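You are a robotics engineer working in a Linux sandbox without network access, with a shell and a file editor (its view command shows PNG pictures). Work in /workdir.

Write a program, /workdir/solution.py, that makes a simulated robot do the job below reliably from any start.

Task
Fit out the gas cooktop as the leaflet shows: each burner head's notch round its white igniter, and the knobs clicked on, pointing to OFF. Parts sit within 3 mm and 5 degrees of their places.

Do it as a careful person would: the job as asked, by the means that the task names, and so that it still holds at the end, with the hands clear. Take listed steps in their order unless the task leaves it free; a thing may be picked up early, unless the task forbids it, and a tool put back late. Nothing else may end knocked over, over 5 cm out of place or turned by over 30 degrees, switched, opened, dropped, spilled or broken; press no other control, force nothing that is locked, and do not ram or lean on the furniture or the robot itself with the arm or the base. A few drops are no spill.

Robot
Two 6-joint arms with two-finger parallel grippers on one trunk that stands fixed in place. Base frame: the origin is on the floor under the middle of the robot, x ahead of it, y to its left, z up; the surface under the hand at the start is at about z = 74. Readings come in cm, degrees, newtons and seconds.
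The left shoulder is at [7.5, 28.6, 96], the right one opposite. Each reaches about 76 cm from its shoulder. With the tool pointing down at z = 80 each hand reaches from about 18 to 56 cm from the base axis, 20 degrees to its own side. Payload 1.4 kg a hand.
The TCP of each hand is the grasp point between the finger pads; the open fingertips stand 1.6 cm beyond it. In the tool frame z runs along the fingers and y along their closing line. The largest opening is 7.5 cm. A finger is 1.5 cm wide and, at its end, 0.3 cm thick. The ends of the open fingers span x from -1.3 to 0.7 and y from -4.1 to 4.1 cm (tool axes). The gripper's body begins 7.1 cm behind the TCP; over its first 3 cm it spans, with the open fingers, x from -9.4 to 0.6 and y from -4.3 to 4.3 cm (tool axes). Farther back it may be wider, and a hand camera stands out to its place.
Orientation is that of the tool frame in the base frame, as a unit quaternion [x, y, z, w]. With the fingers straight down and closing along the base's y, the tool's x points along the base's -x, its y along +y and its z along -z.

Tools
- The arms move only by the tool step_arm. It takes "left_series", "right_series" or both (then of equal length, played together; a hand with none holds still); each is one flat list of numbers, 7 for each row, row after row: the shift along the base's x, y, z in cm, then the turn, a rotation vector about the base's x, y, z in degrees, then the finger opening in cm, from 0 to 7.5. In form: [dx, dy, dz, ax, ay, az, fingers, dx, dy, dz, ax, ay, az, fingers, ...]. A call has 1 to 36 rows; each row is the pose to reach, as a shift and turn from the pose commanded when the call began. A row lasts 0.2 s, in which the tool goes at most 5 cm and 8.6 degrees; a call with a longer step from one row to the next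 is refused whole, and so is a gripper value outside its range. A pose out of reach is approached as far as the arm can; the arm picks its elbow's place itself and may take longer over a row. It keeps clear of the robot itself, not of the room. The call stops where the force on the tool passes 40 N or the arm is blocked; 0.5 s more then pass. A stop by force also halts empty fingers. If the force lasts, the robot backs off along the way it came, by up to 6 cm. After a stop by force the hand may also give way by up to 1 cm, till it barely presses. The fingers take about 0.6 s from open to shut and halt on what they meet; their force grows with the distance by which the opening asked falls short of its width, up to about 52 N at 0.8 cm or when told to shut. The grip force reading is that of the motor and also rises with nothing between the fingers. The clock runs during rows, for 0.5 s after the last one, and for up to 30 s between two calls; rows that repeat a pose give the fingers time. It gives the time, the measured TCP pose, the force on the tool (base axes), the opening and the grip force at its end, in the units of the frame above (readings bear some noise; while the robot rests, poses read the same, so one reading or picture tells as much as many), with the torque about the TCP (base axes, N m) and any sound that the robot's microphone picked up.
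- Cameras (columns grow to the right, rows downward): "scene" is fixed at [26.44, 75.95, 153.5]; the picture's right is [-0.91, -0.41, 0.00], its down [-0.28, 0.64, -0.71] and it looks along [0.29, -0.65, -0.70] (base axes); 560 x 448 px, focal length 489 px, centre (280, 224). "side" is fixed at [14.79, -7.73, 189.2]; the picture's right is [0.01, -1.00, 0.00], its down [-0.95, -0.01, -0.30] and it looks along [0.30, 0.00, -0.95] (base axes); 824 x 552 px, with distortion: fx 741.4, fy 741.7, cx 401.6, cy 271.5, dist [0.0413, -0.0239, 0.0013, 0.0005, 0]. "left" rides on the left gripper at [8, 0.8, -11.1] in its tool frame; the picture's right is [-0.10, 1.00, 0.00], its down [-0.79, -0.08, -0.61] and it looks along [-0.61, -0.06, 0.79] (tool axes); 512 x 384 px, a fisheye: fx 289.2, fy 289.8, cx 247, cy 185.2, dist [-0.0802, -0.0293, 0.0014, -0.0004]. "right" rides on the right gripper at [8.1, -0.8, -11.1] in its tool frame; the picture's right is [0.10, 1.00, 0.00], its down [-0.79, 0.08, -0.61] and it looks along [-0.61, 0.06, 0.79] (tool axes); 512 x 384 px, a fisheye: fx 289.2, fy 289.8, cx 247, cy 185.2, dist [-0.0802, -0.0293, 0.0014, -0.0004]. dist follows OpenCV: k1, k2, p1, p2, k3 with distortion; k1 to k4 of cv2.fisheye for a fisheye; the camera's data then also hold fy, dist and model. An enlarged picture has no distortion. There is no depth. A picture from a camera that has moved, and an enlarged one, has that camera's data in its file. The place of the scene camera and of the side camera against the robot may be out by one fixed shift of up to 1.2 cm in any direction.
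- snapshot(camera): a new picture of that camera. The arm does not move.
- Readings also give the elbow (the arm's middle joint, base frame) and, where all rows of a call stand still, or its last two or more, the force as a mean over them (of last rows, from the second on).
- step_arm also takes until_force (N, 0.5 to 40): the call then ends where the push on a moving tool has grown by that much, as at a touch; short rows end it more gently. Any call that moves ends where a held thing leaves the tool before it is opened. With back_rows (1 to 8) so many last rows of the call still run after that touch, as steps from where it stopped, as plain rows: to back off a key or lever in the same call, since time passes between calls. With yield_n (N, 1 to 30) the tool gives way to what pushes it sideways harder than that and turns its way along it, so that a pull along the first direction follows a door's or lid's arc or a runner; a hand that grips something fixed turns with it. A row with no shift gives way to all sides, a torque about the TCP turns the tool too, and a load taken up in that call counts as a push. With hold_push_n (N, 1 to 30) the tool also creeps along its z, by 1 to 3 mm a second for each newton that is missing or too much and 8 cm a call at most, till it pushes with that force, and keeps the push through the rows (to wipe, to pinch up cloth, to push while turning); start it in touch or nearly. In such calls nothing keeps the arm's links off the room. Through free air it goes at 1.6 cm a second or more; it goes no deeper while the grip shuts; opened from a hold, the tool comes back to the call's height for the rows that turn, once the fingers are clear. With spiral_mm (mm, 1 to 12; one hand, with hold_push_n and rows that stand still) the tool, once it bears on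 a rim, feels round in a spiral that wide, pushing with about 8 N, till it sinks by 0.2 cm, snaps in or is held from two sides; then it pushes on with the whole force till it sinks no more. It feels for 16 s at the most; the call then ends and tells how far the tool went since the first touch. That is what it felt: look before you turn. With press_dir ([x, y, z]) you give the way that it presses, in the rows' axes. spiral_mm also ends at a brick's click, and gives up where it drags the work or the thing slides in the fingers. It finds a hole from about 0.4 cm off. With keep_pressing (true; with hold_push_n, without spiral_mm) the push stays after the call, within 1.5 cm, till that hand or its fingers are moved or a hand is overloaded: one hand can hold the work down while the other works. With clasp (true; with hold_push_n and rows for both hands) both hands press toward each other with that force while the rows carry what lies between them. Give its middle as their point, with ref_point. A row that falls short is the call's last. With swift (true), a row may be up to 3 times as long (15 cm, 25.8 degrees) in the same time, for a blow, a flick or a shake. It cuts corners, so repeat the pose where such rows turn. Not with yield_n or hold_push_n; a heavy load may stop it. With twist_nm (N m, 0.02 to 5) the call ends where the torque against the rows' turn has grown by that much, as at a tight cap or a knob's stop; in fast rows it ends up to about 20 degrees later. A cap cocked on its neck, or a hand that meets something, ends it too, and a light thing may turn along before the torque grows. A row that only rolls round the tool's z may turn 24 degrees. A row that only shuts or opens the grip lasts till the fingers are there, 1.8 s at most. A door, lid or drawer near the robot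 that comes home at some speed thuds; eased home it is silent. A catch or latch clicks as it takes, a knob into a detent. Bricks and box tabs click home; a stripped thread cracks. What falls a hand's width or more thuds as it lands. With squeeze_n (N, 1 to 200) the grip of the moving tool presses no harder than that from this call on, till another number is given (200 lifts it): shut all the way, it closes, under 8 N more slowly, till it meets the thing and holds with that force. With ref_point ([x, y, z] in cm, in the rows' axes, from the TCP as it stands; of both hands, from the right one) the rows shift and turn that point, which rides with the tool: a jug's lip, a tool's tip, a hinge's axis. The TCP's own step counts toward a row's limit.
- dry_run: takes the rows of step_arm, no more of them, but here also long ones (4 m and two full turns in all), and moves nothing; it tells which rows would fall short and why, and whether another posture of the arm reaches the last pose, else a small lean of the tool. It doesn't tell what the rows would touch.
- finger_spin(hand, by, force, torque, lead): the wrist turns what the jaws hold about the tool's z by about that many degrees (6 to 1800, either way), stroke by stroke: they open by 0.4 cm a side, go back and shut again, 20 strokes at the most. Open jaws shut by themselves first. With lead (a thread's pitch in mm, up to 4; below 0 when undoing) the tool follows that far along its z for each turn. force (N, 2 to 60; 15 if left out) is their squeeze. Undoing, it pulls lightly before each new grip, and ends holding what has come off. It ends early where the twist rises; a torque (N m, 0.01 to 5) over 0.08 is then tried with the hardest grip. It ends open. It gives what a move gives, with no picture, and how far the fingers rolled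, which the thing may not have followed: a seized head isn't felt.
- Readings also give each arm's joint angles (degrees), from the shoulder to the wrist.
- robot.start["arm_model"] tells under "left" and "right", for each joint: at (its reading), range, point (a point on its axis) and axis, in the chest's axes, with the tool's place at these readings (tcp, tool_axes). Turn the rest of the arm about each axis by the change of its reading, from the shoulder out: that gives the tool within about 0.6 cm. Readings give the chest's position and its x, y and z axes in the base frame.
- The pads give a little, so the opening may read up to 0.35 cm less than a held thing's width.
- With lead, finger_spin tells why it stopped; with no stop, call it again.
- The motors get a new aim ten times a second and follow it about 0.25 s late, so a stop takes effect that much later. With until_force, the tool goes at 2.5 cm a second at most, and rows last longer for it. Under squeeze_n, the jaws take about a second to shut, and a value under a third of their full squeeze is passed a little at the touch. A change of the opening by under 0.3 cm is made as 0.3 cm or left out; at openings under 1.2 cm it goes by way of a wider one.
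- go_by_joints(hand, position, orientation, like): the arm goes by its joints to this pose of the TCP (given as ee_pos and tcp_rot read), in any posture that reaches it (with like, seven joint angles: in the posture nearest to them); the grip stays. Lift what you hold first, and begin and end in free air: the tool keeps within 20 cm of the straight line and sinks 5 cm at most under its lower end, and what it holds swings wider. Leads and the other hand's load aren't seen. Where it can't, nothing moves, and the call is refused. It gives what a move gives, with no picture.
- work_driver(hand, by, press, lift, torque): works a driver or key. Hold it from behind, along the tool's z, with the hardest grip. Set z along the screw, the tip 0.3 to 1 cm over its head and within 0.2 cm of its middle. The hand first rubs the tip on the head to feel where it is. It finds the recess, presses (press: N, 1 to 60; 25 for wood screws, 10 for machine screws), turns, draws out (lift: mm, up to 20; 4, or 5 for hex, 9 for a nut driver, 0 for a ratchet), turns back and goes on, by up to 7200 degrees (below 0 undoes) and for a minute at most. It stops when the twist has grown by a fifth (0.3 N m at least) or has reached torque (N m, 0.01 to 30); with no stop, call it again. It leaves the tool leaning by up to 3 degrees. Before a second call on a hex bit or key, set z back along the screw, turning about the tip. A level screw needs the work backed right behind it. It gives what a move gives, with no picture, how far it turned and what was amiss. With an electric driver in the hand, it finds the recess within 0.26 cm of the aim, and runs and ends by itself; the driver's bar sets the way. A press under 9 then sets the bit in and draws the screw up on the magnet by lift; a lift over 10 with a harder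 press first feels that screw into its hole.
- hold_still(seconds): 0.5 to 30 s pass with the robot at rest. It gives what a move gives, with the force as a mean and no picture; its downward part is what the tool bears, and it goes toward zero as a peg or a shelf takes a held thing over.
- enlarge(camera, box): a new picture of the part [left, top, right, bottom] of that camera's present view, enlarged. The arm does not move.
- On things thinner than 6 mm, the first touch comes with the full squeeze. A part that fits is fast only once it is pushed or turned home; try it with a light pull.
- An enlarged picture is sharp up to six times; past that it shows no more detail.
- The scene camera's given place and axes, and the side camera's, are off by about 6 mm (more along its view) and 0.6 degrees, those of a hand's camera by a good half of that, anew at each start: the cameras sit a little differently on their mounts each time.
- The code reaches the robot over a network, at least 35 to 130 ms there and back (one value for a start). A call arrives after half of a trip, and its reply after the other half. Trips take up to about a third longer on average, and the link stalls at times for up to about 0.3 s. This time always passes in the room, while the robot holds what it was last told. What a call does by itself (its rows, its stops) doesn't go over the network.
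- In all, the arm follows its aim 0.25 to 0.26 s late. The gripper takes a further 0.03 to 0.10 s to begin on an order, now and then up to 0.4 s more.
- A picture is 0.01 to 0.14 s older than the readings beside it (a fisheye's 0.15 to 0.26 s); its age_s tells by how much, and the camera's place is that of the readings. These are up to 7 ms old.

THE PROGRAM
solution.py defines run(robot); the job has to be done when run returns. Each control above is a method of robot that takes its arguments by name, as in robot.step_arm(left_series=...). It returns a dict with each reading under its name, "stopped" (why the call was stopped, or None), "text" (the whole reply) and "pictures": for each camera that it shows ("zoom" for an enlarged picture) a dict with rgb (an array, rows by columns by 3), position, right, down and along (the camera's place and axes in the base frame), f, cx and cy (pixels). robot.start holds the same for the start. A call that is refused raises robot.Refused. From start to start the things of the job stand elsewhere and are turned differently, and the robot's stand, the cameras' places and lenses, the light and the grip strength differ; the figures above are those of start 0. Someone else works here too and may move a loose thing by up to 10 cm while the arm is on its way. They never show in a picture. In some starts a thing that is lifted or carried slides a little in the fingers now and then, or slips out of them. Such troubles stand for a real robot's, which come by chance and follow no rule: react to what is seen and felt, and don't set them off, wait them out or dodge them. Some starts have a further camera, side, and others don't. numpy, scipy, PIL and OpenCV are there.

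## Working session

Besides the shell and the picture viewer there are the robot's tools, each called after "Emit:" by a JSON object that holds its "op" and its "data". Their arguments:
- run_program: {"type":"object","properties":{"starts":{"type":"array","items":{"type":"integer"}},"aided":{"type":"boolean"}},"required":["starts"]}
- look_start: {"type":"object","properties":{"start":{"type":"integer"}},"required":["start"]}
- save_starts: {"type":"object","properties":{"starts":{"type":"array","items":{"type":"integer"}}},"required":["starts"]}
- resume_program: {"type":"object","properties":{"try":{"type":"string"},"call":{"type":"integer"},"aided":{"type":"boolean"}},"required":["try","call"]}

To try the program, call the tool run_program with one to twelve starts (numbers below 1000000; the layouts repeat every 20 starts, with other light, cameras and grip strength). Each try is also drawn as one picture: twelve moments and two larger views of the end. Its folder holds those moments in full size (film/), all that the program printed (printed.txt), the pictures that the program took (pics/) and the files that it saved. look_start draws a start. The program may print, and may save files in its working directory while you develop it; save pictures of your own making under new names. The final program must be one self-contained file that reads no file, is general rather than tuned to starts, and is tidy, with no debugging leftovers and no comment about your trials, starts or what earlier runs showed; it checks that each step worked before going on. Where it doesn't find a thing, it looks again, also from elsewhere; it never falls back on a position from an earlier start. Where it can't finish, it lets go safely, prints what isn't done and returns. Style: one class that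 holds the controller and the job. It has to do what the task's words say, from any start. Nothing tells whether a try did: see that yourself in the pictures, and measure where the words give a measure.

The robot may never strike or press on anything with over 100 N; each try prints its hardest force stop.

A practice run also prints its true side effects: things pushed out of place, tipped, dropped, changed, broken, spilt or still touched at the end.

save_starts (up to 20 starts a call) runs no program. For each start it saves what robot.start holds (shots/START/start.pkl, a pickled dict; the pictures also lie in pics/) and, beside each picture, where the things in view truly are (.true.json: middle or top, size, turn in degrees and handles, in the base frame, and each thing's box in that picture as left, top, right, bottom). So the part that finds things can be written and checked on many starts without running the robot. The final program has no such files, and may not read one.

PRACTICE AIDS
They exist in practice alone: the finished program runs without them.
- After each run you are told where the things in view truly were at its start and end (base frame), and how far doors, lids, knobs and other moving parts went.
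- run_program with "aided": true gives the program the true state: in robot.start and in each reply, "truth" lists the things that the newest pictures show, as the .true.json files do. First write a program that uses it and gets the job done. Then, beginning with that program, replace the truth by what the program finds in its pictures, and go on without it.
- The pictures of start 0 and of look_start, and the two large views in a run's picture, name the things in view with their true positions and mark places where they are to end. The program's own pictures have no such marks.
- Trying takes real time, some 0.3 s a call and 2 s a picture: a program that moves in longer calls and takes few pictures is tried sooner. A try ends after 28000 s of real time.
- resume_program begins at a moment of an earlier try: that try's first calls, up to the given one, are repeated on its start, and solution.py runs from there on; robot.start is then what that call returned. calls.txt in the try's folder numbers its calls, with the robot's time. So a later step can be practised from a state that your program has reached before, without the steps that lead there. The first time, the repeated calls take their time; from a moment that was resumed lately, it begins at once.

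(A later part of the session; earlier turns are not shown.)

```bash
cd /workdir && sed -n 1,520p src/g_job.py
```

```text
# ---------------------------------------------------------------------------------------------
# The robot and its job
# ---------------------------------------------------------------------------------------------

# Doubts: the errors to expect along (cm) and about (degrees) a shape's axes.
ROUGH = np.array([1.0, 1.0, 1.0, 3.0, 3.0, 3.0])
FINE = np.array([0.3, 0.3, 0.3, 1.5, 1.5, 1.5])
CLOSE = np.array([0.25, 0.25, 0.25, 0.3, 0.3, 0.3])
IN_GRIP = np.array([0.25, 0.25, 0.25, 5.0, 5.0, 3.0])
FALLEN = np.array([1.2, 1.2, 1.2, 8.0, 8.0, 8.0])
ON_TABLE = np.array([0.4, 0.4, 0.1, 1.0, 1.0, 2.0])

TILES = [(x, y, TABLE) for x in (29, 52, 75) for y in range(-55, 56, 22)]
FREE_SPOTS = [(x, y, TABLE) for x in range(28, 57, 4) for y in range(-42, 43, 6)]
TABLE_BLOCK = np.array([(0, 0, 200, 200, 0, TABLE, 0)], float)
TRAVEL_ROOM = 2.5
SEEN, TRUSTED = 4.0, 8.0    # evidence for how a notch or pointer is turned


class CooktopJob:
    """Drives the two arms, one at a time, and fits out the cooktop.

    Steps raise RuntimeError when they find that they did not work; `fill` then recovers and
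    plans afresh from what the cameras show.
    """

    def __init__(self, robot):
        self.robot = robot
        self.reading = robot.start
        self.lenses = robot.start["pictures"]
        self.room_cameras = [name for name in ("side", "scene") if name in self.lenses]
        self.mounts = {hand: inverse(self.read_pose(hand)) @ camera_frame(self.lenses[hand])
                       for hand in SIDES}
        self.camera_fixes = {name: np.eye(4) for name in self.lenses}
        self.registered = set()
        self.arm_error = {hand: np.eye(4) for hand in SIDES}
        self.known_errors = {hand: [] for hand in SIDES}
        self.opening = {hand: WIDEST for hand in SIDES}
        self.parked = set()
        self.held = None
        self.sounds = []

        self.cooktop, self.leaflet, self.strip = map(self.new_thing, (COOKTOP, LEAFLET, STRIP))
        self.seats = []
        for kinds, height, depth in ((HEADS, 0.07, 1.0), (RINGS, 2.07, 0.5), (CAPS, 2.77, 0.6),
                                     (dict.fromkeys(BURNERS, GRATE), 0.0, 0.36)):
            for size, (y, _) in BURNERS.items():
                below = self.seats[-2] if len(self.seats) >= 2 else None
                self.add_seat(kinds[size], f"the {size} burner", (0, y, height), depth, below)
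        for size, (x, y) in zip(BURNERS, STEMS):
            self.add_seat(KNOB, f"the {size} burner's stem", (x, y, 0.1), 1.3, None)
        self.parts = [self.new_thing(seat.kind) for seat in self.seats]

    @staticmethod
    def new_thing(kind):
        """What is known of a thing.

        trust: the evidence for how it is turned.
        lost: it is no longer where its pose says.
        fallen: it may lie any way up, in one of its `postures`.
        mirages: places where it was seen from afar but was not.
        """
        return SimpleNamespace(kind=kind, pose=None, trust=0.0, seat=None, lost=False, fallen=False,
                               postures=[], mirages=[], set_downs=0, failed_grasps=[])

    def add_seat(self, kind, place, position, depth, below):
        """A part engages with its seat over the last `depth` cm, and needs the seat `below` filled."""
        self.seats.append(SimpleNamespace(kind=kind, place=place, offset=pose(position),
                                          depth=depth, below=below))

    # ----- Moving ---------------------------------------------------------------------------

    def read_pose(self, hand):
        rotation = Rotation.from_quat(self.reading[hand + "_tcp_rot"]).as_matrix()
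        return pose(self.reading[hand + "_ee_pos"], rotation)

    def tool(self, hand):
        """Where the tool truly is: its reading, corrected by what the camera last measured."""
        read, error = self.read_pose(hand), self.arm_error[hand]
        return pose(read[:3, 3] + error[:3, 3], error[:3, :3] @ read[:3, :3])

    @staticmethod
    def as_read(frames, error):
        """What an arm with this error reads when its tool is truly in the given poses."""
        result = np.array(frames)
        result[..., :3, 3] -= error[:3, 3]
        result[..., :3, :3] = error[:3, :3].T @ result[..., :3, :3]
        return result

    def error_near(self, hand, frame):
        known = self.known_errors[hand] or [(frame, np.eye(4))]
        return min(known, key=lambda entry: pose_distance(entry[0], frame))[1]

    def correct_arm(self, hand, seen, actual):
        """Take note that the hand's camera saw at `seen` what actually is at `actual`."""
        tool, read = actual @ inverse(seen) @ self.tool(hand), self.read_pose(hand)
        error = pose(tool[:3, 3] - read[:3, 3], tool[:3, :3] @ read[:3, :3].T)
        others = [entry for entry in self.known_errors[hand] if pose_distance(entry[0], tool) > 10]
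        self.arm_error[hand], self.known_errors[hand] = error, others + [(tool, error)]

    def play(self, hand, frames, **options):
        """Run through poses, given as the arm reads them, and come to rest on the last.

        An arm that is nearly stretched takes longer to settle.
        """
        self.parked.discard(hand)
        origin = self.read_pose(hand)
        for first in range(0, len(frames), 24):
            batch = frames[first:first + 24]
            pause = batch[-1:] * (1 if joint_room(hand, batch[-1]) > 12 else 4)
            rows = [[*(frame[:3, 3] - origin[:3, 3]), *turn_of(frame[:3, :3] @ origin[:3, :3].T),
                     self.opening[hand]] for frame in batch + pause]
            self.reading = self.robot.step_arm(**{hand + "_series": np.ravel(rows).tolist()},
                                               **options)
            self.sounds.append(str(self.reading.get("heard")))
            if self.reading["stopped"]:
                raise RuntimeError(f"the {hand} arm was stopped: {self.reading['stopped']}")
            origin = batch[-1]

    def go(self, hand, goal, **options):
        target = self.as_read(goal, self.arm_error[hand])
        self.play(hand, line_between(self.read_pose(hand), target), **options)

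    def nudge(self, hand, shift, **options):
        self.go(hand, shifted(self.tool(hand), shift), **options)

    def come_down(self, hand, goal):
        """Come down on a nearby pose after a small detour that is the same each time.

        The joints' friction and play then repeat, so that small corrections take full effect.
        """
        target = self.as_read(goal, self.arm_error[hand])
        inward = (shoulder(hand) - target[:3, 3]) * [1, 1, 0]
        inward /= norm(inward)
        above = shifted(target, 1.2 * UP)
        aside = pose(above[:3, 3] + 0.7 * inward + 0.7 * np.cross(UP, inward),
                     turn(-2 * UP) @ above[:3, :3])
        self.play(hand, [*line_between(self.read_pose(hand), aside), aside, above, above,
                         blend(above, target, 0.6), target])

    def set_opening(self, hand, opening):
        if opening != self.opening[hand]:
            self.opening[hand] = opening
            self.play(hand, [self.read_pose(hand)])

    def obstacles(self, leave_out=()):
        things = [self.cooktop, self.leaflet, self.strip, *self.parts]
        blocks = [blocks_of(thing) for thing in things
                  if thing.pose is not None and all(thing is not other for other in leave_out)]
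        return np.vstack([CHASSIS, *blocks, TABLE_BLOCK])

    def route(self, hand, goal, error):
        """The lowest short way to above a pose: a level swing, drawn in at its ends if need be.

        Gives the poses of the swing and the height above the goal at which the tool is still clear.
        """
        start, blocks = self.tool(hand), self.obstacles([self.held])
        body = np.vstack([finger_points(self.reading[hand + "_gripper_width"]), bulk_points()])
        if self.held:
            body = np.vstack([body, apply(inverse(self.held.grasp), outline_points(self.held.kind))])
        best = None
        for pulls in itertools.product((0, 9, 18), repeat=2):
            inward = [(shoulder(hand) - end[:3, 3]) * [1, 1, 0] for end in (start, goal)]
            stops = [start, *(shifted(end, way * pull / norm(way))
                              for end, way, pull in zip((start, goal), inward, pulls) if pull), goal]
            frames = np.array([start] + [frame for a, b in zip(stops, stops[1:])
                                         for frame in arc_between(hand, a, b)])
            beside, above = gaps(spread_over(frames, body), blocks)
            lift = np.where(beside < 2.0, TRAVEL_ROOM - above, -np.inf).max((1, 2))
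            floor = frames[:, 2, 3] + lift
            frames[:, 2, 3] = np.maximum(frames[:, 2, 3], floor.max())
            room = joint_room(hand, self.as_read(frames[1:], error)).min()
            cost = floor.max() + 0.3 * len(frames) + 3 * max(0, 2 - room)
            if best is None or cost < best[0]:
                best = cost, list(frames), max(lift[-1], 0)
        return best[1:]

    def travel(self, hand, goal):
        """Go to a pose, or to as low above it as is safe without looking."""
        error = self.error_near(hand, goal)
        frames, hover = self.route(hand, goal, error)
        for _ in range(3):
            if frames[0][2, 3] > self.tool(hand)[2, 3] + 0.5:
                self.go(hand, frames[0])
        errors = [self.arm_error[hand], error]
        self.play(hand, [blend(*(self.as_read(frame, each) for each in errors), index / (len(frames) - 1))
                         for index, frame in enumerate(frames)][1:])
        self.arm_error[hand] = error
        for _ in range(2):
            if pose_distance(self.tool(hand), shifted(goal, UP * hover)) > 0.9:
                self.go(hand, shifted(goal, UP * hover))
        if pose_distance(self.tool(hand), shifted(goal, UP * hover)) > 2.5:
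            raise RuntimeError(f"the {hand} arm does not get there")

    def park(self, *hands):
        for hand in hands:
            if hand not in self.parked:
                self.travel(hand, tool_pose((14, 58 * SIDES[hand], 97), 70 * SIDES[hand], 0))
                self.parked.add(hand)

    def take_turn(self, hand):
        """Make room for one arm to work."""
        self.park("left" if hand == "right" else "right")

    # ----- Looking --------------------------------------------------------------------------

    def camera_correction(self, camera):
        """The motion that takes a camera's reported frame to its true one."""
        if camera in SIDES:
            return self.tool(camera) @ self.camera_fixes[camera] @ inverse(self.read_pose(camera))
        return self.camera_fixes[camera]

    def camera_pose(self, camera):
        reported = (self.read_pose(camera) @ self.mounts[camera] if camera in SIDES
                    else camera_frame(self.lenses[camera]))
        return self.camera_correction(camera) @ reported

    def pixels_of(self, camera, points):
        return lens_pixels(self.lenses[camera], apply(inverse(self.camera_pose(camera)), points))

    def in_view(self, camera, point):
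        pixel = self.pixels_of(camera, [point])[0]
        return bool(np.all((pixel > 0) & (pixel < self.lenses[camera]["rgb"].shape[1::-1])))

    def photograph(self, camera, points=None, subject=None):
        """An enlarged view of some points, or else of all that lies round a hand's fingers.

        Whatever may hide the subject is noted in the view.
        """
        lens = self.lenses[camera]
        size = np.array(lens["rgb"].shape[1::-1])
        if points is None:
            middle, half = np.array([lens["cx"], lens["cy"] - 30]), np.array([150, 150])
        else:
            pixels = np.clip(self.pixels_of(camera, points), 0, size)
            middle = (pixels.min(0) + pixels.max(0)) / 2
            half = np.ptp(pixels, axis=0) / 2
            half = np.minimum(np.maximum(half.max() if camera in SIDES else half, size / 12),
                              size.min() / 2 if camera in SIDES else size / 2)
        middle = np.clip(middle, half, size - half)
        box = np.r_[middle - half, middle + half].tolist()
        picture = self.robot.enlarge(camera=camera, box=box)["pictures"]["zoom"]
        frame = self.camera_correction(camera) @ camera_frame(picture)
        return make_view(picture, frame, self.screens(camera, subject))

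    def screens(self, camera, subject):
        """The shapes that may come between a camera and its subject."""
        screens = []
        if camera in SIDES:
            gripper = gripper_shape(self.reading[camera + "_gripper_width"])[1]
            screens.append((gripper, self.tool(camera)))
        if self.cooktop.pose is not None and subject is not self.cooktop:
            screens.append((COOKTOP_BODY, self.cooktop.pose))
        for part in self.parts:
            if part is self.held and part is not subject:
                screens.append((part.kind.shape, self.held_pose()))
            elif part is not subject and part.pose is not None and self.over_cooktop(part.pose):
                screens.append((part.kind.shape, part.pose))
        return screens

    def over_cooktop(self, frame):
        return gaps(frame[:3, 3], blocks_of(self.cooktop)[:1])[0].min() == 0

    def held_pose(self):
        return self.tool(self.held.hand) @ inverse(self.held.grasp)

    def calibrate_camera(self, hand):
        """Measure where a hand's camera sits by its view of the fingers against the table."""
        for heading in (0, 25, -25):
            self.travel(hand, tool_pose((26, 36 * SIDES[hand], 91), heading * SIDES[hand], 0))
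            fingers = gripper_shape(self.reading[hand + "_gripper_width"])[0]
            tool = self.tool(hand)
            view = self.photograph(hand, apply(tool, box_corners((-1, -5, -1.5), (1, 5, 3))))
            view.screens = []
            fit = find(view, fingers, tool, [0.4, 0.4, 0.4, 0.3, 0.3, 0.3])
            if fit.score > 0.55:
                self.camera_fixes[hand] = inverse(fit.pose) @ tool
                return

    def register(self, camera):
        """Find the cooktop from afar, and correct the camera's place by it."""
        centre = (58, 0, TABLE + PLATE)
        shape = COOKTOP_OUTLINE.shape
        guess = self.cooktop.pose
        if guess is None:
            plan = plan_view(self.photograph(camera, square(centre, 40)), centre, 42, 7)
            leads = [lead for yaw in range(-24, 25, 4)
                     for lead in scan(plan, shape, level_pose(centre, yaw), 22, 1)]
            if not leads:
                return False
            guess = max(leads, key=lambda lead: lead[0])[1]
        view = self.photograph(camera, around(shape, guess, 4), self.cooktop)
        doubt = [1.8, 1.8, 1.8, *([3, 3, 3] if camera in SIDES else [0.7, 0.7, 1.5])]
        fit = find(view, shape, guess, doubt, 120 if camera in SIDES else 40)
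        if fit.score < 0.45:
            return False
        if self.cooktop.pose is None:
            self.cooktop.pose = level_pose((*fit.pose[:2, 3], TABLE + PLATE), yaw_of(fit.pose))
        if camera in SIDES:
            self.correct_arm(camera, fit.pose, self.cooktop.pose)
        else:
            self.camera_fixes[camera] = (self.cooktop.pose @ inverse(fit.pose)
                                         @ self.camera_fixes[camera])
        self.registered.add(camera)
        return True

    def locate_leaflet(self, camera):
        guess = self.cooktop.pose @ pose((13, 0, -PLATE))
        view = self.photograph(camera, around(LEAFLET.shape, guess, 5))
        fit = find(view, LEAFLET.shape, guess, [2.5, 2, 0.1, 0.3, 0.5, 5], 80)
        if fit.score > 0.45 and fit.count > 100:
            self.leaflet.pose = fit.pose

    @staticmethod
    def fit_part(view, kind, guess, doubt, tries, trust=0.0):
        """Fit a part. A notch or pointer is sought all round it, and weighed against earlier looks."""
        doubt = doubt * [1, 1, 1, 1, 1, 1 if kind.yaws else 0.001]
        fit = find(view, kind.shape, guess, doubt, tries)
        fit.trust = trust if kind.yaws == [0] else np.inf
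        if kind.yaws == [0] and fit.score > 0.3:
            frame, evidence = best_yaw(view, kind.shape, fit.pose)
            change = yaw_of(inverse(guess) @ frame)
            agrees = abs(change) < 15
            if evidence > (SEEN if agrees else np.clip(trust, SEEN, TRUSTED)):
                prior = guess @ level_pose((0, 0, 0), change)
                fit = refine(view, kind.shape, frame, prior, doubt, (2.5, 1.5, 1.0))
                fit.trust = max(evidence, trust * agrees)
        return fit

    def grounded(self, view, kind, frame, fallen):
        """Slide a fitted pose along the line of sight till the thing rests on table or plate."""
        middle = middle_of(kind.shape, frame)
        if kind.reversible and lean_of(frame) > 90:
            frame = turned_over(kind.shape, frame)
        if lean_of(frame) < 6 or not fallen:
            frame = level_pose(middle, yaw_of(frame)) @ pose(-kind.shape.middle)
        foot = height_span(kind.shape, frame)[0]
        ground = TABLE + PLATE * (fallen and self.over_cooktop(frame))
        if fallen and foot > ground + 1 and self.over_cooktop(frame):
            return frame
        return shifted(frame, along_sight(view, middle, middle[2] + ground - foot) - middle)

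    def examine(self, camera, thing, guess, trust=0.0):
        """Look closely for a thing that stands near a pose. Gives the fit, unless poor or another's."""
        kind = thing.kind
        view = self.photograph(camera, around(kind.shape, guess, 1.5), thing)
        doubt = ON_TABLE * ([1, 1, 6, 2, 2, 1] if camera in SIDES else 1)
        fit = self.fit_part(view, kind, guess, doubt, 8, trust)
        if fit.score < CLEAR:
            return None
        for rival in ROUND_KINDS if kind.is_round else []:
            start = along_sight(view, middle_of(kind.shape, fit.pose),
                                fit.pose[2, 3] + rival.shape.middle[2]) - rival.shape.middle
            if rival is not kind and merit(self.fit_part(view, rival, pose(start), doubt, 3)) > merit(fit):
                return None
        fit.pose = self.grounded(view, kind, fit.pose, False)
        return None if self.is_taken(thing, fit.pose) else fit

    def examine_fallen(self, camera, part, guesses):
        """Look closely for a part in several poses at one place. Gives the fits, likeliest first."""
        kind, shape = part.kind, part.kind.shape
        view = self.photograph(camera, around(shape, guesses[0], 3), part)
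        known = [(COOKTOP_OUTLINE.shape, self.cooktop.pose)]
        known += [(thing.kind.shape, thing.pose) for thing in (self.strip, *self.parts)
                  if thing is not part and thing.pose is not None and not thing.lost]

        def try_out(guess):
            fit = self.fit_part(view, kind, guess, FALLEN, 25)
            fit.likeness = likeness(view, shape, fit.pose, known) - 0.02 * (lean_of(fit.pose) > 6)
            fit.likeness -= 0.2 * sum(norm(middle_of(shape, fit.pose) - mirage) < 2.5
                                      for mirage in part.mirages)
            fit.pose = self.grounded(view, kind, fit.pose, True)
            return fit

        fits = []
        for guess in guesses:
            middle = middle_of(shape, guess)
            raised = shifted(guess, along_sight(view, middle, middle[2] + PLATE + 0.5) - middle)
            fits.append(try_out(raised if self.over_cooktop(raised) else guess))
        if kind.is_round:
            fits.append(try_out(turned_over(shape, max(fits, key=lambda fit: fit.likeness).pose)))
        kept = []
        for fit in sorted(fits, key=lambda fit: -fit.likeness):
            if (fit.likeness > (ALIKE / 2 if kept else ALIKE) and not self.is_taken(part, fit.pose)
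                    and leans_otherwise(fit.pose, [other.pose for other in kept])):
                kept.append(fit)
        return kept

    def is_taken(self, thing, frame):
        """Tell whether another part is known to be in a place; a part may lie on a seated one."""
        middle = middle_of(thing.kind.shape, frame)
        return any(norm(middle - middle_of(other.kind.shape, other.pose)) < 2
                   for other in self.parts if other is not thing and other.pose is not None
                   and not other.lost and (other.kind is thing.kind or not other.seat))

    def leads(self, plans, thing):
        """The few places where a thing is likeliest to be, each as a list of its likeliest poses."""
        shape, places = thing.kind.shape, []
        matches = [match for centre, plan in plans for rotation in postures(thing.kind, thing.fallen)
                   for match in scan(plan, shape, resting(shape, centre, rotation), 12.5, 8)]
        barred = np.vstack([blocks_of(self.leaflet), blocks_of(self.cooktop)[:0 if thing.fallen else 1]])
        for score, frame in sorted(matches, key=lambda match: -match[0])[:1500]:
            middle = middle_of(shape, frame)
            same = [poses for poses in places if norm(middle_of(shape, poses[0]) - middle) < 2.2]
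            if same:
                if len(same[0]) < 6 and leans_otherwise(frame, same[0]):
                    same[0].append(frame)
            elif (len(places) < 7 and (score > 0.2 or not places) and gaps(middle, barred)[0].min() > 0
                  and not self.is_taken(thing, frame)):
                places.append([frame])
        return places

    def seek(self, camera, plans, thing):
        """Follow up the leads for a thing, and take note of where it is. Tells whether it was found."""
        best = []
        for poses in self.leads(plans, thing):
            if not thing.fallen:
                best = list(filter(None, [self.examine(camera, thing, poses[0])]))
            else:
                best = max(best, self.examine_fallen(camera, thing, poses),
                           key=lambda fits: fits[0].likeness if fits else 0)
            if best and (not thing.fallen or best[0].likeness > 2 * ALIKE):
                break
        if best:
            thing.pose, thing.trust, thing.lost = best[0].pose, best[0].trust, False
            thing.postures = [fit.pose for fit in best]
        return bool(best)

    def survey(self, camera, centres, things):
        """Seek things in a camera's view of square tiles. Gives those that were not found."""
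        plans = [(centre, plan_view(self.photograph(camera, square(centre, 19)), centre, 24, 10))
                 for centre in centres if self.in_view(camera, centre)]
        return [thing for thing in things if not self.seek(camera, plans, thing)]

    def lookout(self, hand, heading, tilt):
        """Raise a hand to where its camera overlooks the table."""
        heading *= SIDES[hand]
        self.take_turn(hand)
        self.travel(hand, tool_pose(shoulder(hand) + turn(UP * heading) @ [32, 0, 8], heading, tilt))

    def search(self, things):
        """Seek things all over the table, with one camera after another."""
        self.park(*SIDES)
        for camera in self.room_cameras:
            if things and (camera in self.registered or self.register(camera)):
                things = self.survey(camera, TILES, things)
        for heading, tilt in ((-35, 40), (10, 40), (-40, 5), (15, 5)):
            for hand in SIDES:
                if any(thing is not self.strip for thing in things):
                    self.lookout(hand, heading, tilt)
                    self.register(hand)
                    things = self.survey(hand, TILES, things)
        for thing in things:
            thing.fallen = True

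    def overseers(self):
        return [camera for camera in self.room_cameras if camera in self.registered]

    def unconfirmed(self, parts):
        """Those parts that no room camera sees where they are thought to be."""
        for camera in self.overseers():
            known = [part for part in parts if not part.lost]
            if known:
                view = self.photograph(camera, np.vstack([around(part.kind.shape, part.pose, 2)
                                                          for part in known]))
            for part in known:
                view.screens = self.screens(camera, part)
                fit = refine(view, part.kind.shape, part.pose, part.pose, ON_TABLE)
                if fit.score > 0.45 or (part.fallen and likeness(view, part.kind.shape, fit.pose) > ALIKE):
                    parts = [other for other in parts if other is not part]
        return parts

    def check_table(self):
        """Make sure that the loose parts still lie where they were, and seek those that do not."""
        doubtful = self.unconfirmed(self.loose_parts())
        if doubtful and self.parked != set(SIDES):
            self.park(*SIDES)
            doubtful = self.unconfirmed(doubtful)
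        for part in doubtful:
            place = [(*part.pose[:2, 3], TABLE)]
            if all(self.survey(camera, place, [part]) for camera in self.overseers()) and part.lost:
                part.pose = None
        missing = [part for part in self.parts if part.pose is None]
        if missing:
            self.search(missing)
        for part, camera in itertools.product(self.loose_parts(), self.overseers()[::-1]):
            if part.trust < TRUSTED and not part.fallen:
                fit = self.examine(camera, part, part.pose, part.trust)
                if fit and fit.trust > part.trust:
                    part.pose, part.trust = fit.pose, fit.trust

    def check_seats(self):
        """With the hands clear, make sure that the topmost parts still sit in their seats."""
        self.park(*SIDES)
        covered = [seat.below for seat in self.seats if self.is_filled(seat) and seat.kind is not GRATE]
        topmost = [part for part in self.parts
                   if part.seat and all(part.seat is not seat for seat in covered)]
        for part in topmost if self.overseers() else ():
            if self.unconfirmed([part]):
                part.seat, part.lost, part.fallen = None, True, True

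    def sight_cooktop(self, hand, doubt, view=None):
        """Measure the hand against the cooktop, in a new view or a given one; tell if that worked."""
        view = view or self.photograph(hand)
        view.screens = self.screens(hand, self.cooktop)
        fit = find(view, COOKTOP.shape, self.cooktop.pose, doubt, 100 if doubt is ROUGH else 8)
        if fit.score < 0.4 or fit.count < 40:
            return False
        self.correct_arm(hand, fit.pose, self.cooktop.pose)
        return True

    def behind_plate(self, hand, part):
        """Tell whether the cooktop hides most of a part from a hand's camera."""
        back = inverse(self.cooktop.pose)
        return hidden(COOKTOP_BODY, apply(back @ part.pose, part.kind.shape.points),
                      apply(back, self.camera_pose(hand)[:3, 3])).mean() > 0.5

    def sight_part(self, hand, part, doubts, limit=1.0):
```

```bash
cd /workdir && sed -n 520,1040p src/g_job.py
```

```text
    def sight_part(self, hand, part, doubts, limit=1.0):
        """Measure the hand against a part at rest; tell if it is seen within `limit` of its place.

        A part on the cooktop is itself measured against the cooktop.
        """
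        kind, before, looks = part.kind, part.pose, []
        on_cooktop = self.over_cooktop(before)
        for doubt in doubts:
            margin = max(0.3 + 2.5 * doubt[0], 2.2 * on_cooktop)
            view = self.photograph(hand, around(kind.shape, before, margin), part)
            fit = self.fit_part(view, kind, before, doubt, 20 if doubt is FINE else 100, part.trust)
            if convincing(fit, before) and (on_cooktop or norm((fit.pose - before)[:2, 3]) < limit):
                looks.append((fit, view))
            if fit.score > CLEAR:
                break
        if not looks:
            return False
        fit, view = max(looks, key=lambda look: look[0].score)
        part.pose, part.trust, in_tool = fit.pose, fit.trust, inverse(self.tool(hand)) @ fit.pose
        if on_cooktop and (self.sight_cooktop(hand, FINE, view) or self.sight_cooktop(hand, ROUGH)):
            part.pose = self.tool(hand) @ in_tool
            return True
        if part.fallen:
            part.pose = shifted(fit.pose, middle_of(kind.shape, before - fit.pose))
        else:
            part.pose = before @ level_pose((0, 0, 0), yaw_of(inverse(before) @ fit.pose))
        self.correct_arm(hand, fit.pose, part.pose)
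        return True

    def inspect(self, hand, part):
        """Let a hand's camera choose among the ways in which a fallen part may lie."""
        kind = part.kind
        view = self.photograph(hand, around(kind.shape, part.pose, 4.5), part)
        fits = [self.fit_part(view, kind, guess, 1.5 * ROUGH, 80) for guess in part.postures]
        part.pose = part.postures[np.argmax([likeness(view, kind.shape, fit.pose) for fit in fits])]
        part.postures = []

    def sight_held(self, seat_pose=None):
        """Measure how the held part sits in the fingers. Gives the view that was used."""
        self.check_grip()
        part, guess, tool = self.held, self.held_pose(), self.tool(self.held.hand)
        points = around(part.kind.shape, guess, 0.8)
        if seat_pose is not None:
            points = np.vstack([points, around(part.kind.shape, seat_pose, 2.2)])
        view = self.photograph(part.hand, points, part)
        fit = self.fit_part(view, part.kind, guess, IN_GRIP, 25, part.trust)
        if not convincing(fit, guess):
            wide = self.photograph(part.hand, around(part.kind.shape, guess, 2.5), part)
            tips = shifted(tool, 1.2 * tool[:3, 2])
            swung = [tips @ pose(rotation=turn([0, angle, 0])) @ inverse(tips) @ guess
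                     for angle in range(-90, 91, 30)]
            fit = max((self.fit_part(wide, part.kind, each, 2.5 * IN_GRIP, 150, part.trust)
                       for each in swung), key=lambda fit: fit.score)
        if not convincing(fit, guess):
            raise RuntimeError(f"the {part.kind.name} is not seen in the fingers")
        part.grasp, part.trust = inverse(fit.pose) @ tool, fit.trust
        return view

    def sight_both(self, goal):
        """Measure the held part and the cooktop in one view; tell if the cooktop was seen."""
        view, hand = self.sight_held(goal), self.held.hand
        return self.sight_cooktop(hand, CLOSE, view) or self.sight_cooktop(hand, ROUGH)

    # ----- Planning -------------------------------------------------------------------------

    def seat_pose(self, seat):
        return self.cooktop.pose @ seat.offset

    def is_filled(self, seat):
        return any(part.seat is seat for part in self.parts)

    def loose_parts(self):
        return [part for part in self.parts if part.pose is not None and not part.seat]

    def tool_costs(self, opening, centre, tools, blocks):
        """What speaks against tool poses at a part whose foot is at `centre`; first axis: hand."""
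        room = np.array([np.minimum(*(joint_room(hand, self.as_read(
            pose(UP * rise) @ tools, self.error_near(hand, pose(centre)))) for rise in (0, 4)))
            for hand in SIDES])
        beside, above = gaps(centre, blocks)
        under = (norm(blocks[:, :2] - centre[:2]) < 2.9) & (blocks[:, 2] == 0) & (above > -2.1)
        reached = room.max(0) > 0
        free = np.zeros(tools.shape[:-2])
        free[reached] = clearance(tools[reached], opening, blocks[(beside < 22) & ~under])
        costs = 10 * np.exp((3 - np.maximum(room, 0)) / 8) + 10 * np.exp((0.3 - free) / 0.35)
        costs += 40 * (room < 3) + 10 * (free < 0.3)
        return np.where((room > 0) & (free > 0.15), costs, np.inf)

    def grasp_costs(self, kind, frame, blocks):
        """What speaks against each grasp, by hand, grip, heading and tilt, on a part in this pose."""
        return self.tool_costs(opening_for(kind), frame[:3, 3], frame @ grasps_of(kind)[0], blocks)

    def pick_costs(self, part, blocks, grasps=None):
        """As grasp_costs, for a part where it lies; grasps that failed on it count against their like."""
        grasps, costs = grasps_of(part.kind) if grasps is None else (grasps, 0)
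        tools, opening = part.pose @ grasps, opening_for(part.kind, grasps.reshape(-1, 4, 4)[0])
        costs = costs + self.tool_costs(opening, part.pose[:3, 3], tools, blocks)
        for hand, tool in part.failed_grasps:
            costs[list(SIDES).index(hand)] += 8 * np.exp(-(pose_distance(tools, tool) / 4) ** 2)
        slant = abs(tools[..., 2, 1])
        return np.where(slant < (0.2 if part.kind.is_round else 0.4), costs + 20 * slant, np.inf)

    @staticmethod
    def free_spots(kind, blocks):
        radius = norm(outline_points(kind)).max()
        return [spot for spot in np.array(FREE_SPOTS)
                if spot[0] > 24 + radius and gaps(spot, blocks[:-1])[0].min() > radius + 2.5]

    def plan(self, part, seat, direct=True):
        """The next carry of a part: into its seat, or to a spot where it can be gripped anew."""
        kind, blocks, goal = part.kind, self.obstacles([part]), self.seat_pose(seat)
        grasps, grasp_cost = grasps_of(kind)
        source = self.pick_costs(part, blocks)
        if not np.isfinite(source).any():
            return self.plan_righting(part, blocks)
        best = SimpleNamespace(cost=np.inf)

        def by_turn(frame, steps):
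            costs = self.grasp_costs(kind, frame, blocks)
            return np.array([np.roll(costs, -step, axis=-2) for step in steps])

        def consider(costs, goals, final):
            index = np.unravel_index(np.argmin(costs), costs.shape)
            if costs[index] < best.cost:
                vars(best).update(cost=costs[index], part=part, goal=goals[index[0]], final=final,
                                  hand=list(SIDES)[index[1]], grasp=grasps[index[2:]])

        steps = [yaw // 10 for yaw in kind.yaws or HEADINGS]
        target = by_turn(goal, steps) + seating_costs(kind)
        if direct:
            consider(source + target, goal @ TURNS[steps], True)
        detour = 7 + 10 * part.set_downs
        for spot in self.free_spots(kind, blocks) if best.cost > detour + 2 else ():
            table = by_turn(pose(spot), range(len(TURNS)))
            rest = np.minimum((table + target.min(0) + grasp_cost).min((1, 2, 3, 4), keepdims=True),
                              60 + norm(spot - [36, 0, TABLE]))
            way = norm(spot - part.pose[:3, 3]) + norm(spot - goal[:3, 3])
            consider(source + table + rest + detour + 0.03 * way, pose(spot) @ TURNS, False)
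        return best if np.isfinite(best.cost) else self.plan_righting(part, blocks)

    def plan_set_down(self, part, hand, grasp):
        """Where a part, gripped like this, is best put on the table, as nearly upright as may be.

        A part that has to be left on its side needs room to roll.
        """
        kind, blocks = part.kind, self.obstacles([part])
        rotations = [np.eye(3)] + [(tool_pose((0, 0, 0), 0, tilt) @ inverse(grasp))[:3, :3]
                                   for tilt in range(-45, 61, 5) if kind.is_round]
        frames = np.array([TURNS @ resting(kind.shape, (0, 0, 0), each) for each in rotations])
        leans = np.degrees(np.arccos(frames[..., 2, 2].clip(-1, 1)))
        best = SimpleNamespace(cost=np.inf)
        for spot in self.free_spots(kind, blocks):
            costs = self.tool_costs(opening_for(kind, grasp), spot, pose(spot) @ frames @ grasp, blocks)
            costs = costs[list(SIDES).index(hand)] + 0.5 * leans
            room = min(gaps(spot, blocks[:-1])[0].min(), 50 - abs(spot[1]))
            costs += 2 * (leans > 50) * max(0, 13 - room)
            costs += 0.1 * (norm(spot - part.pose[:3, 3]) + abs(spot[0] - 36))
            index = np.unravel_index(np.argmin(costs), costs.shape)
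            if costs[index] < best.cost:
                best = SimpleNamespace(cost=costs[index], part=part, goal=pose(spot) @ frames[index],
                                       final=False, hand=hand, grasp=grasp)
        return best

    def plan_righting(self, part, blocks):
        """A carry that turns a fallen part towards upright, or takes it to where that can be done."""
        best = SimpleNamespace(cost=np.inf)
        for by_faces in (False, True) if part.kind.is_round and lean_of(part.pose) > 8 else ():
            grasps = level_grasps(part.kind, part.pose, by_faces)
            for hand, costs in zip(SIDES, self.pick_costs(part, blocks, grasps) if len(grasps) else ()):
                index = np.argmin(costs + 30 * np.arccos(-grasps[:, 2, 2].clip(-1, 1)))
                if costs[index] < best.cost:
                    move = self.plan_set_down(part, hand, grasps[index])
                    move.cost += costs[index]
                    best = min(best, move, key=lambda move: move.cost)
        return best

    def plan_clearing(self, part):
        return self.plan(part, next(seat for seat in self.seats if seat.kind is part.kind), False)

    def next_move(self, seat):
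        """The carry that best serves to fill a seat."""
        parts = [part for part in self.loose_parts() if part.kind is seat.kind]
        others = [part for part in self.loose_parts() if part.kind is not seat.kind]
        twins = [other for other in self.seats
                 if other.kind is seat.kind and other is not seat and not self.is_filled(other)]

        def ease(part, leave_out=(), added=np.zeros((0, 7))):
            return self.pick_costs(part, np.vstack([added, self.obstacles([part, *leave_out])])).min()

        def rank(part):
            ways = [norm((part.pose - self.seat_pose(each))[:3, 3]) for each in (seat, *twins)]
            return ways[0] - sum(ways[1:]) - 50 * self.over_cooktop(part.pose)

        filling = blocks_of(SimpleNamespace(kind=seat.kind, pose=self.seat_pose(seat)))
        moves = itertools.chain(
            (self.plan_clearing(other) for other in others
             if not other.set_downs and ease(other, added=filling) > ease(other) + 10),
            (self.plan(part, seat) for part in sorted(parts, key=rank)),
            (self.plan_clearing(other) for part in parts for other in others
             if ease(part, [other]) < ease(part)))
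        return next((move for move in moves if np.isfinite(move.cost)), None)

    # ----- Handling -------------------------------------------------------------------------

    def aim(self, hand, part, doubts, limit=1.0):
        """Measure the hand against the part that it is to take, or else against the cooktop."""
        before, was_fallen = part.pose, part.fallen
        if self.behind_plate(hand, part):
            if not any(self.sight_cooktop(hand, doubt) for doubt in doubts) and doubts[0] is ROUGH:
                raise RuntimeError(f"nothing near the {part.kind.name} can be seen")
            return
        if len(part.postures) > 1:
            self.inspect(hand, part)
        part.fallen = part.fallen and (lean_of(part.pose) > 1 or self.over_cooktop(part.pose))
        if not self.sight_part(hand, part, doubts, limit):
            part.lost, part.fallen = True, was_fallen
            part.mirages.append(middle_of(part.kind.shape, part.pose))
            raise RuntimeError(f"the {part.kind.name} is not where it was")
        if norm(turn_of(inverse(before)[:3, :3] @ part.pose[:3, :3])) > 15:
            raise RuntimeError(f"the {part.kind.name} is turned otherwise than it seemed")

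    def approach(self, hand, part, grasp):
        """Bring the open fingers over a part, and take a first look at it from there."""
        self.take_turn(hand)
        self.set_opening(hand, opening_for(part.kind, grasp))
        part.failed_grasps.append((hand, part.pose @ grasp))
        self.travel(hand, part.pose @ grasp)
        self.aim(hand, part, (ROUGH, 1.8 * ROUGH), 2 + len(part.failed_grasps))

    def pick(self, hand, part, grasp):
        """Bring the fingers down round a part by sight, and grip it."""
        for _ in range(3):
            over = UP * (height_span(part.kind.shape, part.pose)[1] + 0.7 - tips_of(part.pose @ grasp))
            self.come_down(hand, shifted(part.pose @ grasp, over))
            self.aim(hand, part, (FINE, ROUGH))
            if pose_distance(self.tool(hand), shifted(part.pose @ grasp, over)) < 0.35:
                break
        self.go(hand, part.pose @ grasp, until_force=15)
        self.aim(hand, part, (FINE, ROUGH))
        for _ in range(2):
            miss = (part.pose @ grasp - self.tool(hand))[:3, 3]
            if abs(miss[2]) > 0.12 or norm(miss) > 0.25:
                self.nudge(hand, miss)
        if pose_distance(self.tool(hand), part.pose @ grasp) > 0.7:
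            raise RuntimeError(f"the fingers do not get round the {part.kind.name}")
        tucked_away = self.behind_plate(hand, part)
        if tucked_away:
            self.sink(hand, min(0.4, self.tip_height(hand) - part.pose[2, 3] - 0.35))
        part.hand, part.grasp = hand, inverse(part.pose) @ self.tool(hand)
        self.held, part.postures, part.mirages = part, [], []
        self.set_opening(hand, 0.0)
        self.check_grip()
        self.draw_out(hand, tucked_away)
        self.sight_held()

    def draw_out(self, hand, tucked_away):
        """Slide the held part clear of the plate's overhanging edge, and lift it past that."""
        outline = apply(inverse(self.cooktop.pose) @ self.held_pose(), outline_points(self.held.kind))
        x, y, half_x, half_y = COOKTOP.blocks[0, :4]
        offsets = outline[:, :2] - [x, y]
        outside = abs(offsets) - [half_x, half_y]
        point = np.argmin(outside.max(1))
        axis, way = np.argmax(outside[point]), max(0, 0.8 - outside[point].max())
        if (way or tucked_away) and not self.over_cooktop(self.held_pose()):
            away = self.cooktop.pose[:3, axis] * np.sign(offsets[point, axis])
            start = shifted(self.tool(hand), way * away)
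            for rise, nod in ((0.3, 1), (0.4, 1), (1.8, 3), (3.0, 5), (4.5, 6)):
                goal = shifted(start, rise * UP) @ pose(rotation=turn([0, -nod * tucked_away, 0]))
                self.go(hand, goal, until_force=12)

    def has_grip(self):
        width = width_in(self.held.kind, self.held.grasp)
        return max(width - 0.7, 0.2) < self.reading[self.held.hand + "_gripper_width"] < width + 0.3

    def check_grip(self):
        if not self.has_grip():
            raise RuntimeError(f"the {self.held.kind.name} is not in the fingers")

    def release(self):
        """Let go of the held part where it is, and draw the fingers up off it."""
        part, hand = self.held, self.held.hand
        part.pose, self.held = self.held_pose(), None
        self.set_opening(hand, opening_for(part.kind, part.grasp))
        self.raise_tips(hand, height_span(part.kind.shape, part.pose)[1] + 1.5)

    def tip_height(self, hand):
        return tips_of(self.tool(hand))

    def raise_tips(self, hand, height):
        for _ in range(4):
            if self.tip_height(hand) > height - 0.6:
                return
            self.nudge(hand, UP * (height - self.tip_height(hand)))
        raise RuntimeError(f"the {hand} hand does not rise")

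    def force(self, hand):
        return np.array(self.reading[hand + "_contact_force"])

    def sink(self, hand, way):
        """Lower the hand in steps. Tells whether it went all the way; if not, it eases off."""
        top, rest, asked, sunk = self.read_pose(hand)[2, 3], self.force(hand), 0.0, 0.0
        while sunk < way - 0.06:
            step, before = np.clip(way - sunk + 0.08, 0.25, 0.5), sunk
            self.nudge(hand, -step * UP)
            asked, sunk = asked + step, top - self.read_pose(hand)[2, 3]
            push, lags = norm(self.force(hand) - rest), sunk - before < step / 2
            if push > 15 or norm(self.force(hand)) > 25 or lags and (push > 9 or asked - sunk > 0.6):
                self.nudge(hand, UP * max(0.1, asked - sunk - 0.1))
                return False
        return True

    def set_down(self, spot):
        """Stand the held part on the table, whose height is found by touch."""
        part, hand = self.held, self.held.hand
        self.check_room(spot)
        self.travel(hand, spot @ part.grasp)
        self.sight_held()
        self.check_room(spot)
        self.come_down(hand, shifted(spot @ part.grasp, UP * 1.6))
        if self.sink(hand, 5):
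            raise RuntimeError("the table does not take the part's weight")
        self.sight_held()
        landed = self.held_pose()
        foot = height_span(part.kind.shape, landed)[0]
        self.correct_arm(hand, landed, shifted(landed, UP * (TABLE - foot)))
        self.release()
        part.pose = level_pose((*part.pose[:2, 3], TABLE), yaw_of(part.pose))
        part.set_downs += 1
        part.failed_grasps.clear()
        part.lost = part.fallen = lean_of(spot) > 8 or not self.sight_part(hand, part, [FINE])

    def line_up(self, goal, height):
        """Bring the held part to a height straight over its goal, by sight."""
        part = self.held
        for attempt in range(6):
            target = matched(part.kind, goal, self.held_pose())
            self.check_room(target)
            self.come_down(part.hand, shifted(target @ part.grasp, UP * (height + 0.3 * (attempt == 0))))
            if not self.sight_both(goal):
                raise RuntimeError("the cooktop is not seen past the held part")
            rise = self.held_pose()[2, 3] - goal[2, 3]
            miss = misfit(part.kind, self.held_pose(), shifted(target, UP * rise))
            if miss < (0.09 if part.kind.is_round else 0.16) + 0.03 * attempt:
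                return
        if miss > 0.45:
            raise RuntimeError(f"the {part.kind.name} cannot be lined up")

    def check_room(self, goal):
        """A part that has shifted in the fingers may leave arm or gripper no room at its goal."""
        part, tool = self.held, goal @ self.held.grasp
        blocks = self.obstacles([part])
        aside = (norm(blocks[:, :2] - goal[:2, 3]) > 2.9) | (blocks[:, 2] > 0)
        if (clearance(tool, width_in(part.kind, part.grasp), blocks[aside]) <= 0
                or joint_room(part.hand, self.as_read(tool, self.error_near(part.hand, tool))) < -8):
            raise RuntimeError(f"the {part.kind.name} has shifted too far in the fingers")

    def lower(self, goal):
        """Lower the held part onto its goal as far as it follows; give how high it stays."""
        self.sink(self.held.hand, self.held_pose()[2, 3] - goal[2, 3])
        self.sight_both(goal)
        return self.held_pose()[2, 3] - goal[2, 3]

    def press_home(self, goal):
        """Push the held knob down, a little harder each time, till it clicks; then ease off."""
        hand = self.held.hand
        top, way = self.read_pose(hand)[2, 3], 0.0
        while "snap" not in str(self.sounds) and way < 5:
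            step = 0.35 if norm(self.force(hand)) < 18 else 0.15
            way += step
            if not self.attempt(self.nudge, hand, -step * UP):
                break
        else:
            self.nudge(hand, UP * max(0, way - (top - self.read_pose(hand)[2, 3]) / 2))
        if "snap" not in str(self.sounds):
            if not self.sight_both(goal) or self.held_pose()[2, 3] - goal[2, 3] > 0.08:
                raise RuntimeError("the knob does not click on")

    def insert(self, seat, goal):
        """Put the held part into its seat by sight, let go, and look how it sits."""
        part, hand = self.held, self.held.hand
        self.check_room(goal)
        self.travel(hand, goal @ part.grasp)
        self.sight_held()
        if part.trust < SEEN:
            raise RuntimeError(f"it is not seen how the {part.kind.name} is turned")
        if not (self.sight_cooktop(hand, ROUGH) or self.sight_cooktop(hand, 1.8 * ROUGH)):
            raise RuntimeError("the cooktop is not seen past the held part")
        for _ in range(3):
            self.line_up(goal, seat.depth + 0.35)
            self.sounds.clear()
            if self.lower(goal) < (0.8 if part.kind is KNOB else 0.2):
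                break
            self.raise_tips(hand, self.tip_height(hand) + seat.depth + 1)
        else:
            part.trust = 0.0
            raise RuntimeError(f"the {part.kind.name} does not go in")
        if part.kind is KNOB:
            self.press_home(goal)
        self.release()
        part.lost = part.fallen = not self.sight_part(hand, part, (FINE, ROUGH))
        self.note_seated(part, seat)

    def note_seated(self, part, seat):
        """Count a part as seated if it was last seen within the job's tolerances of its place."""
        for yaw in seat.kind.yaws or [0]:
            goal = matched(seat.kind, self.seat_pose(seat) @ level_pose((0, 0, 0), yaw), part.pose)
            if (part.kind is seat.kind and not part.lost and misfit(part.kind, part.pose, goal) < 0.28
                    and abs(yaw_of(inverse(goal) @ part.pose)) < 4):
                part.seat, part.fallen = seat, False

    def put_aside(self):
        part = self.held
        part.pose = self.held_pose()
        move = self.plan_set_down(part, part.hand, part.grasp)
        if np.isfinite(move.cost):
            self.set_down(move.goal)

    def recover(self):
        """After a step went wrong: put down what is held, and draw the hands up clear of the work."""
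        if self.held and self.has_grip():
            self.attempt(self.put_aside)
        if self.held:
            self.attempt(self.give_up_held)
        for hand in SIDES:
            if hand not in self.parked:
                self.attempt(self.back_off, hand)

    def give_up_held(self):
        """Let go of a part that has slipped or cannot be carried on, as low down as may be."""
        part = self.held
        part.lost = part.fallen = True
        try:
            if self.reading[part.hand + "_gripper_width"] > 0.2:
                self.sink(part.hand, 20)
        finally:
            self.release()

    def back_off(self, hand):
        """Rise over whatever lies near, even a part that has fallen on top of it."""
        beside, above = gaps(self.tool(hand)[:3, 3], self.obstacles())
        near = self.tool(hand)[2, 3] - above[beside < 5].min()
        self.raise_tips(hand, min(near, TABLE + 12) + 3)

    # ----- The job --------------------------------------------------------------------------

    def attempt(self, step, *arguments):
        """Run a step and tell whether it went through."""
        try:
            step(*arguments)
        except (RuntimeError, ValueError, self.robot.Refused) as trouble:
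            print("Trouble:", trouble)
            return False
        return True

    def insist(self, step, *arguments):
        """Run a step, and again after recovering if it fails. Tells whether it went through."""
        for _ in range(3):
            if self.attempt(step, *arguments):
                return True
            self.recover()
        return False

    def prepare(self):
        """Calibrate the cameras and find the cooktop, the parts and what stands in the way."""
        for hand in SIDES:
            self.calibrate_camera(hand)
            self.park(hand)
        for camera in self.room_cameras:
            if self.register(camera) and self.leaflet.pose is None:
                self.locate_leaflet(camera)
        for hand in SIDES:
            for heading, tilt in ((-35, 45), (-25, 30), (-45, 55)):
                self.lookout(hand, heading, tilt)
                if self.register(hand):
                    if self.leaflet.pose is None:
                        self.locate_leaflet(hand)
                    break
        if self.cooktop.pose is None:
            raise RuntimeError("the cooktop was not found")
        if self.leaflet.pose is None:
            self.leaflet.pose = self.cooktop.pose @ pose((10, 0, -PLATE))
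        self.search([thing for thing in (self.strip, *self.parts) if thing.pose is None])

    def carry(self, seat):
        """Make the carry that best serves to fill a seat."""
        self.check_table()
        move = self.next_move(seat)
        if move is None:
            raise RuntimeError(f"no {seat.kind.name} is within reach for {seat.place}")
        self.approach(move.hand, move.part, move.grasp)
        self.note_seated(move.part, seat)
        if not move.part.seat:
            self.pick(move.hand, move.part, move.grasp)
            if move.final:
                self.insert(seat, move.goal)
            else:
                self.set_down(move.goal)

    def fill(self, seat):
        for _ in range(10):
            if self.is_filled(seat):
                return
            if not self.attempt(self.carry, seat):
                self.recover()

    def run(self):
        for _ in range(2 if self.insist(self.prepare) else 0):
            for seat in self.seats:
                if seat.below is None or self.is_filled(seat.below):
                    self.fill(seat)
            self.insist(self.check_seats)
            if all(part.seat for part in self.parts):
                return
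        self.insist(self.park, *SIDES)
        for seat in self.seats:
            if not self.is_filled(seat):
                print(f"Not done: {seat.place} has no {seat.kind.name}.")


def run(robot):
    CooktopJob(robot).run()
```

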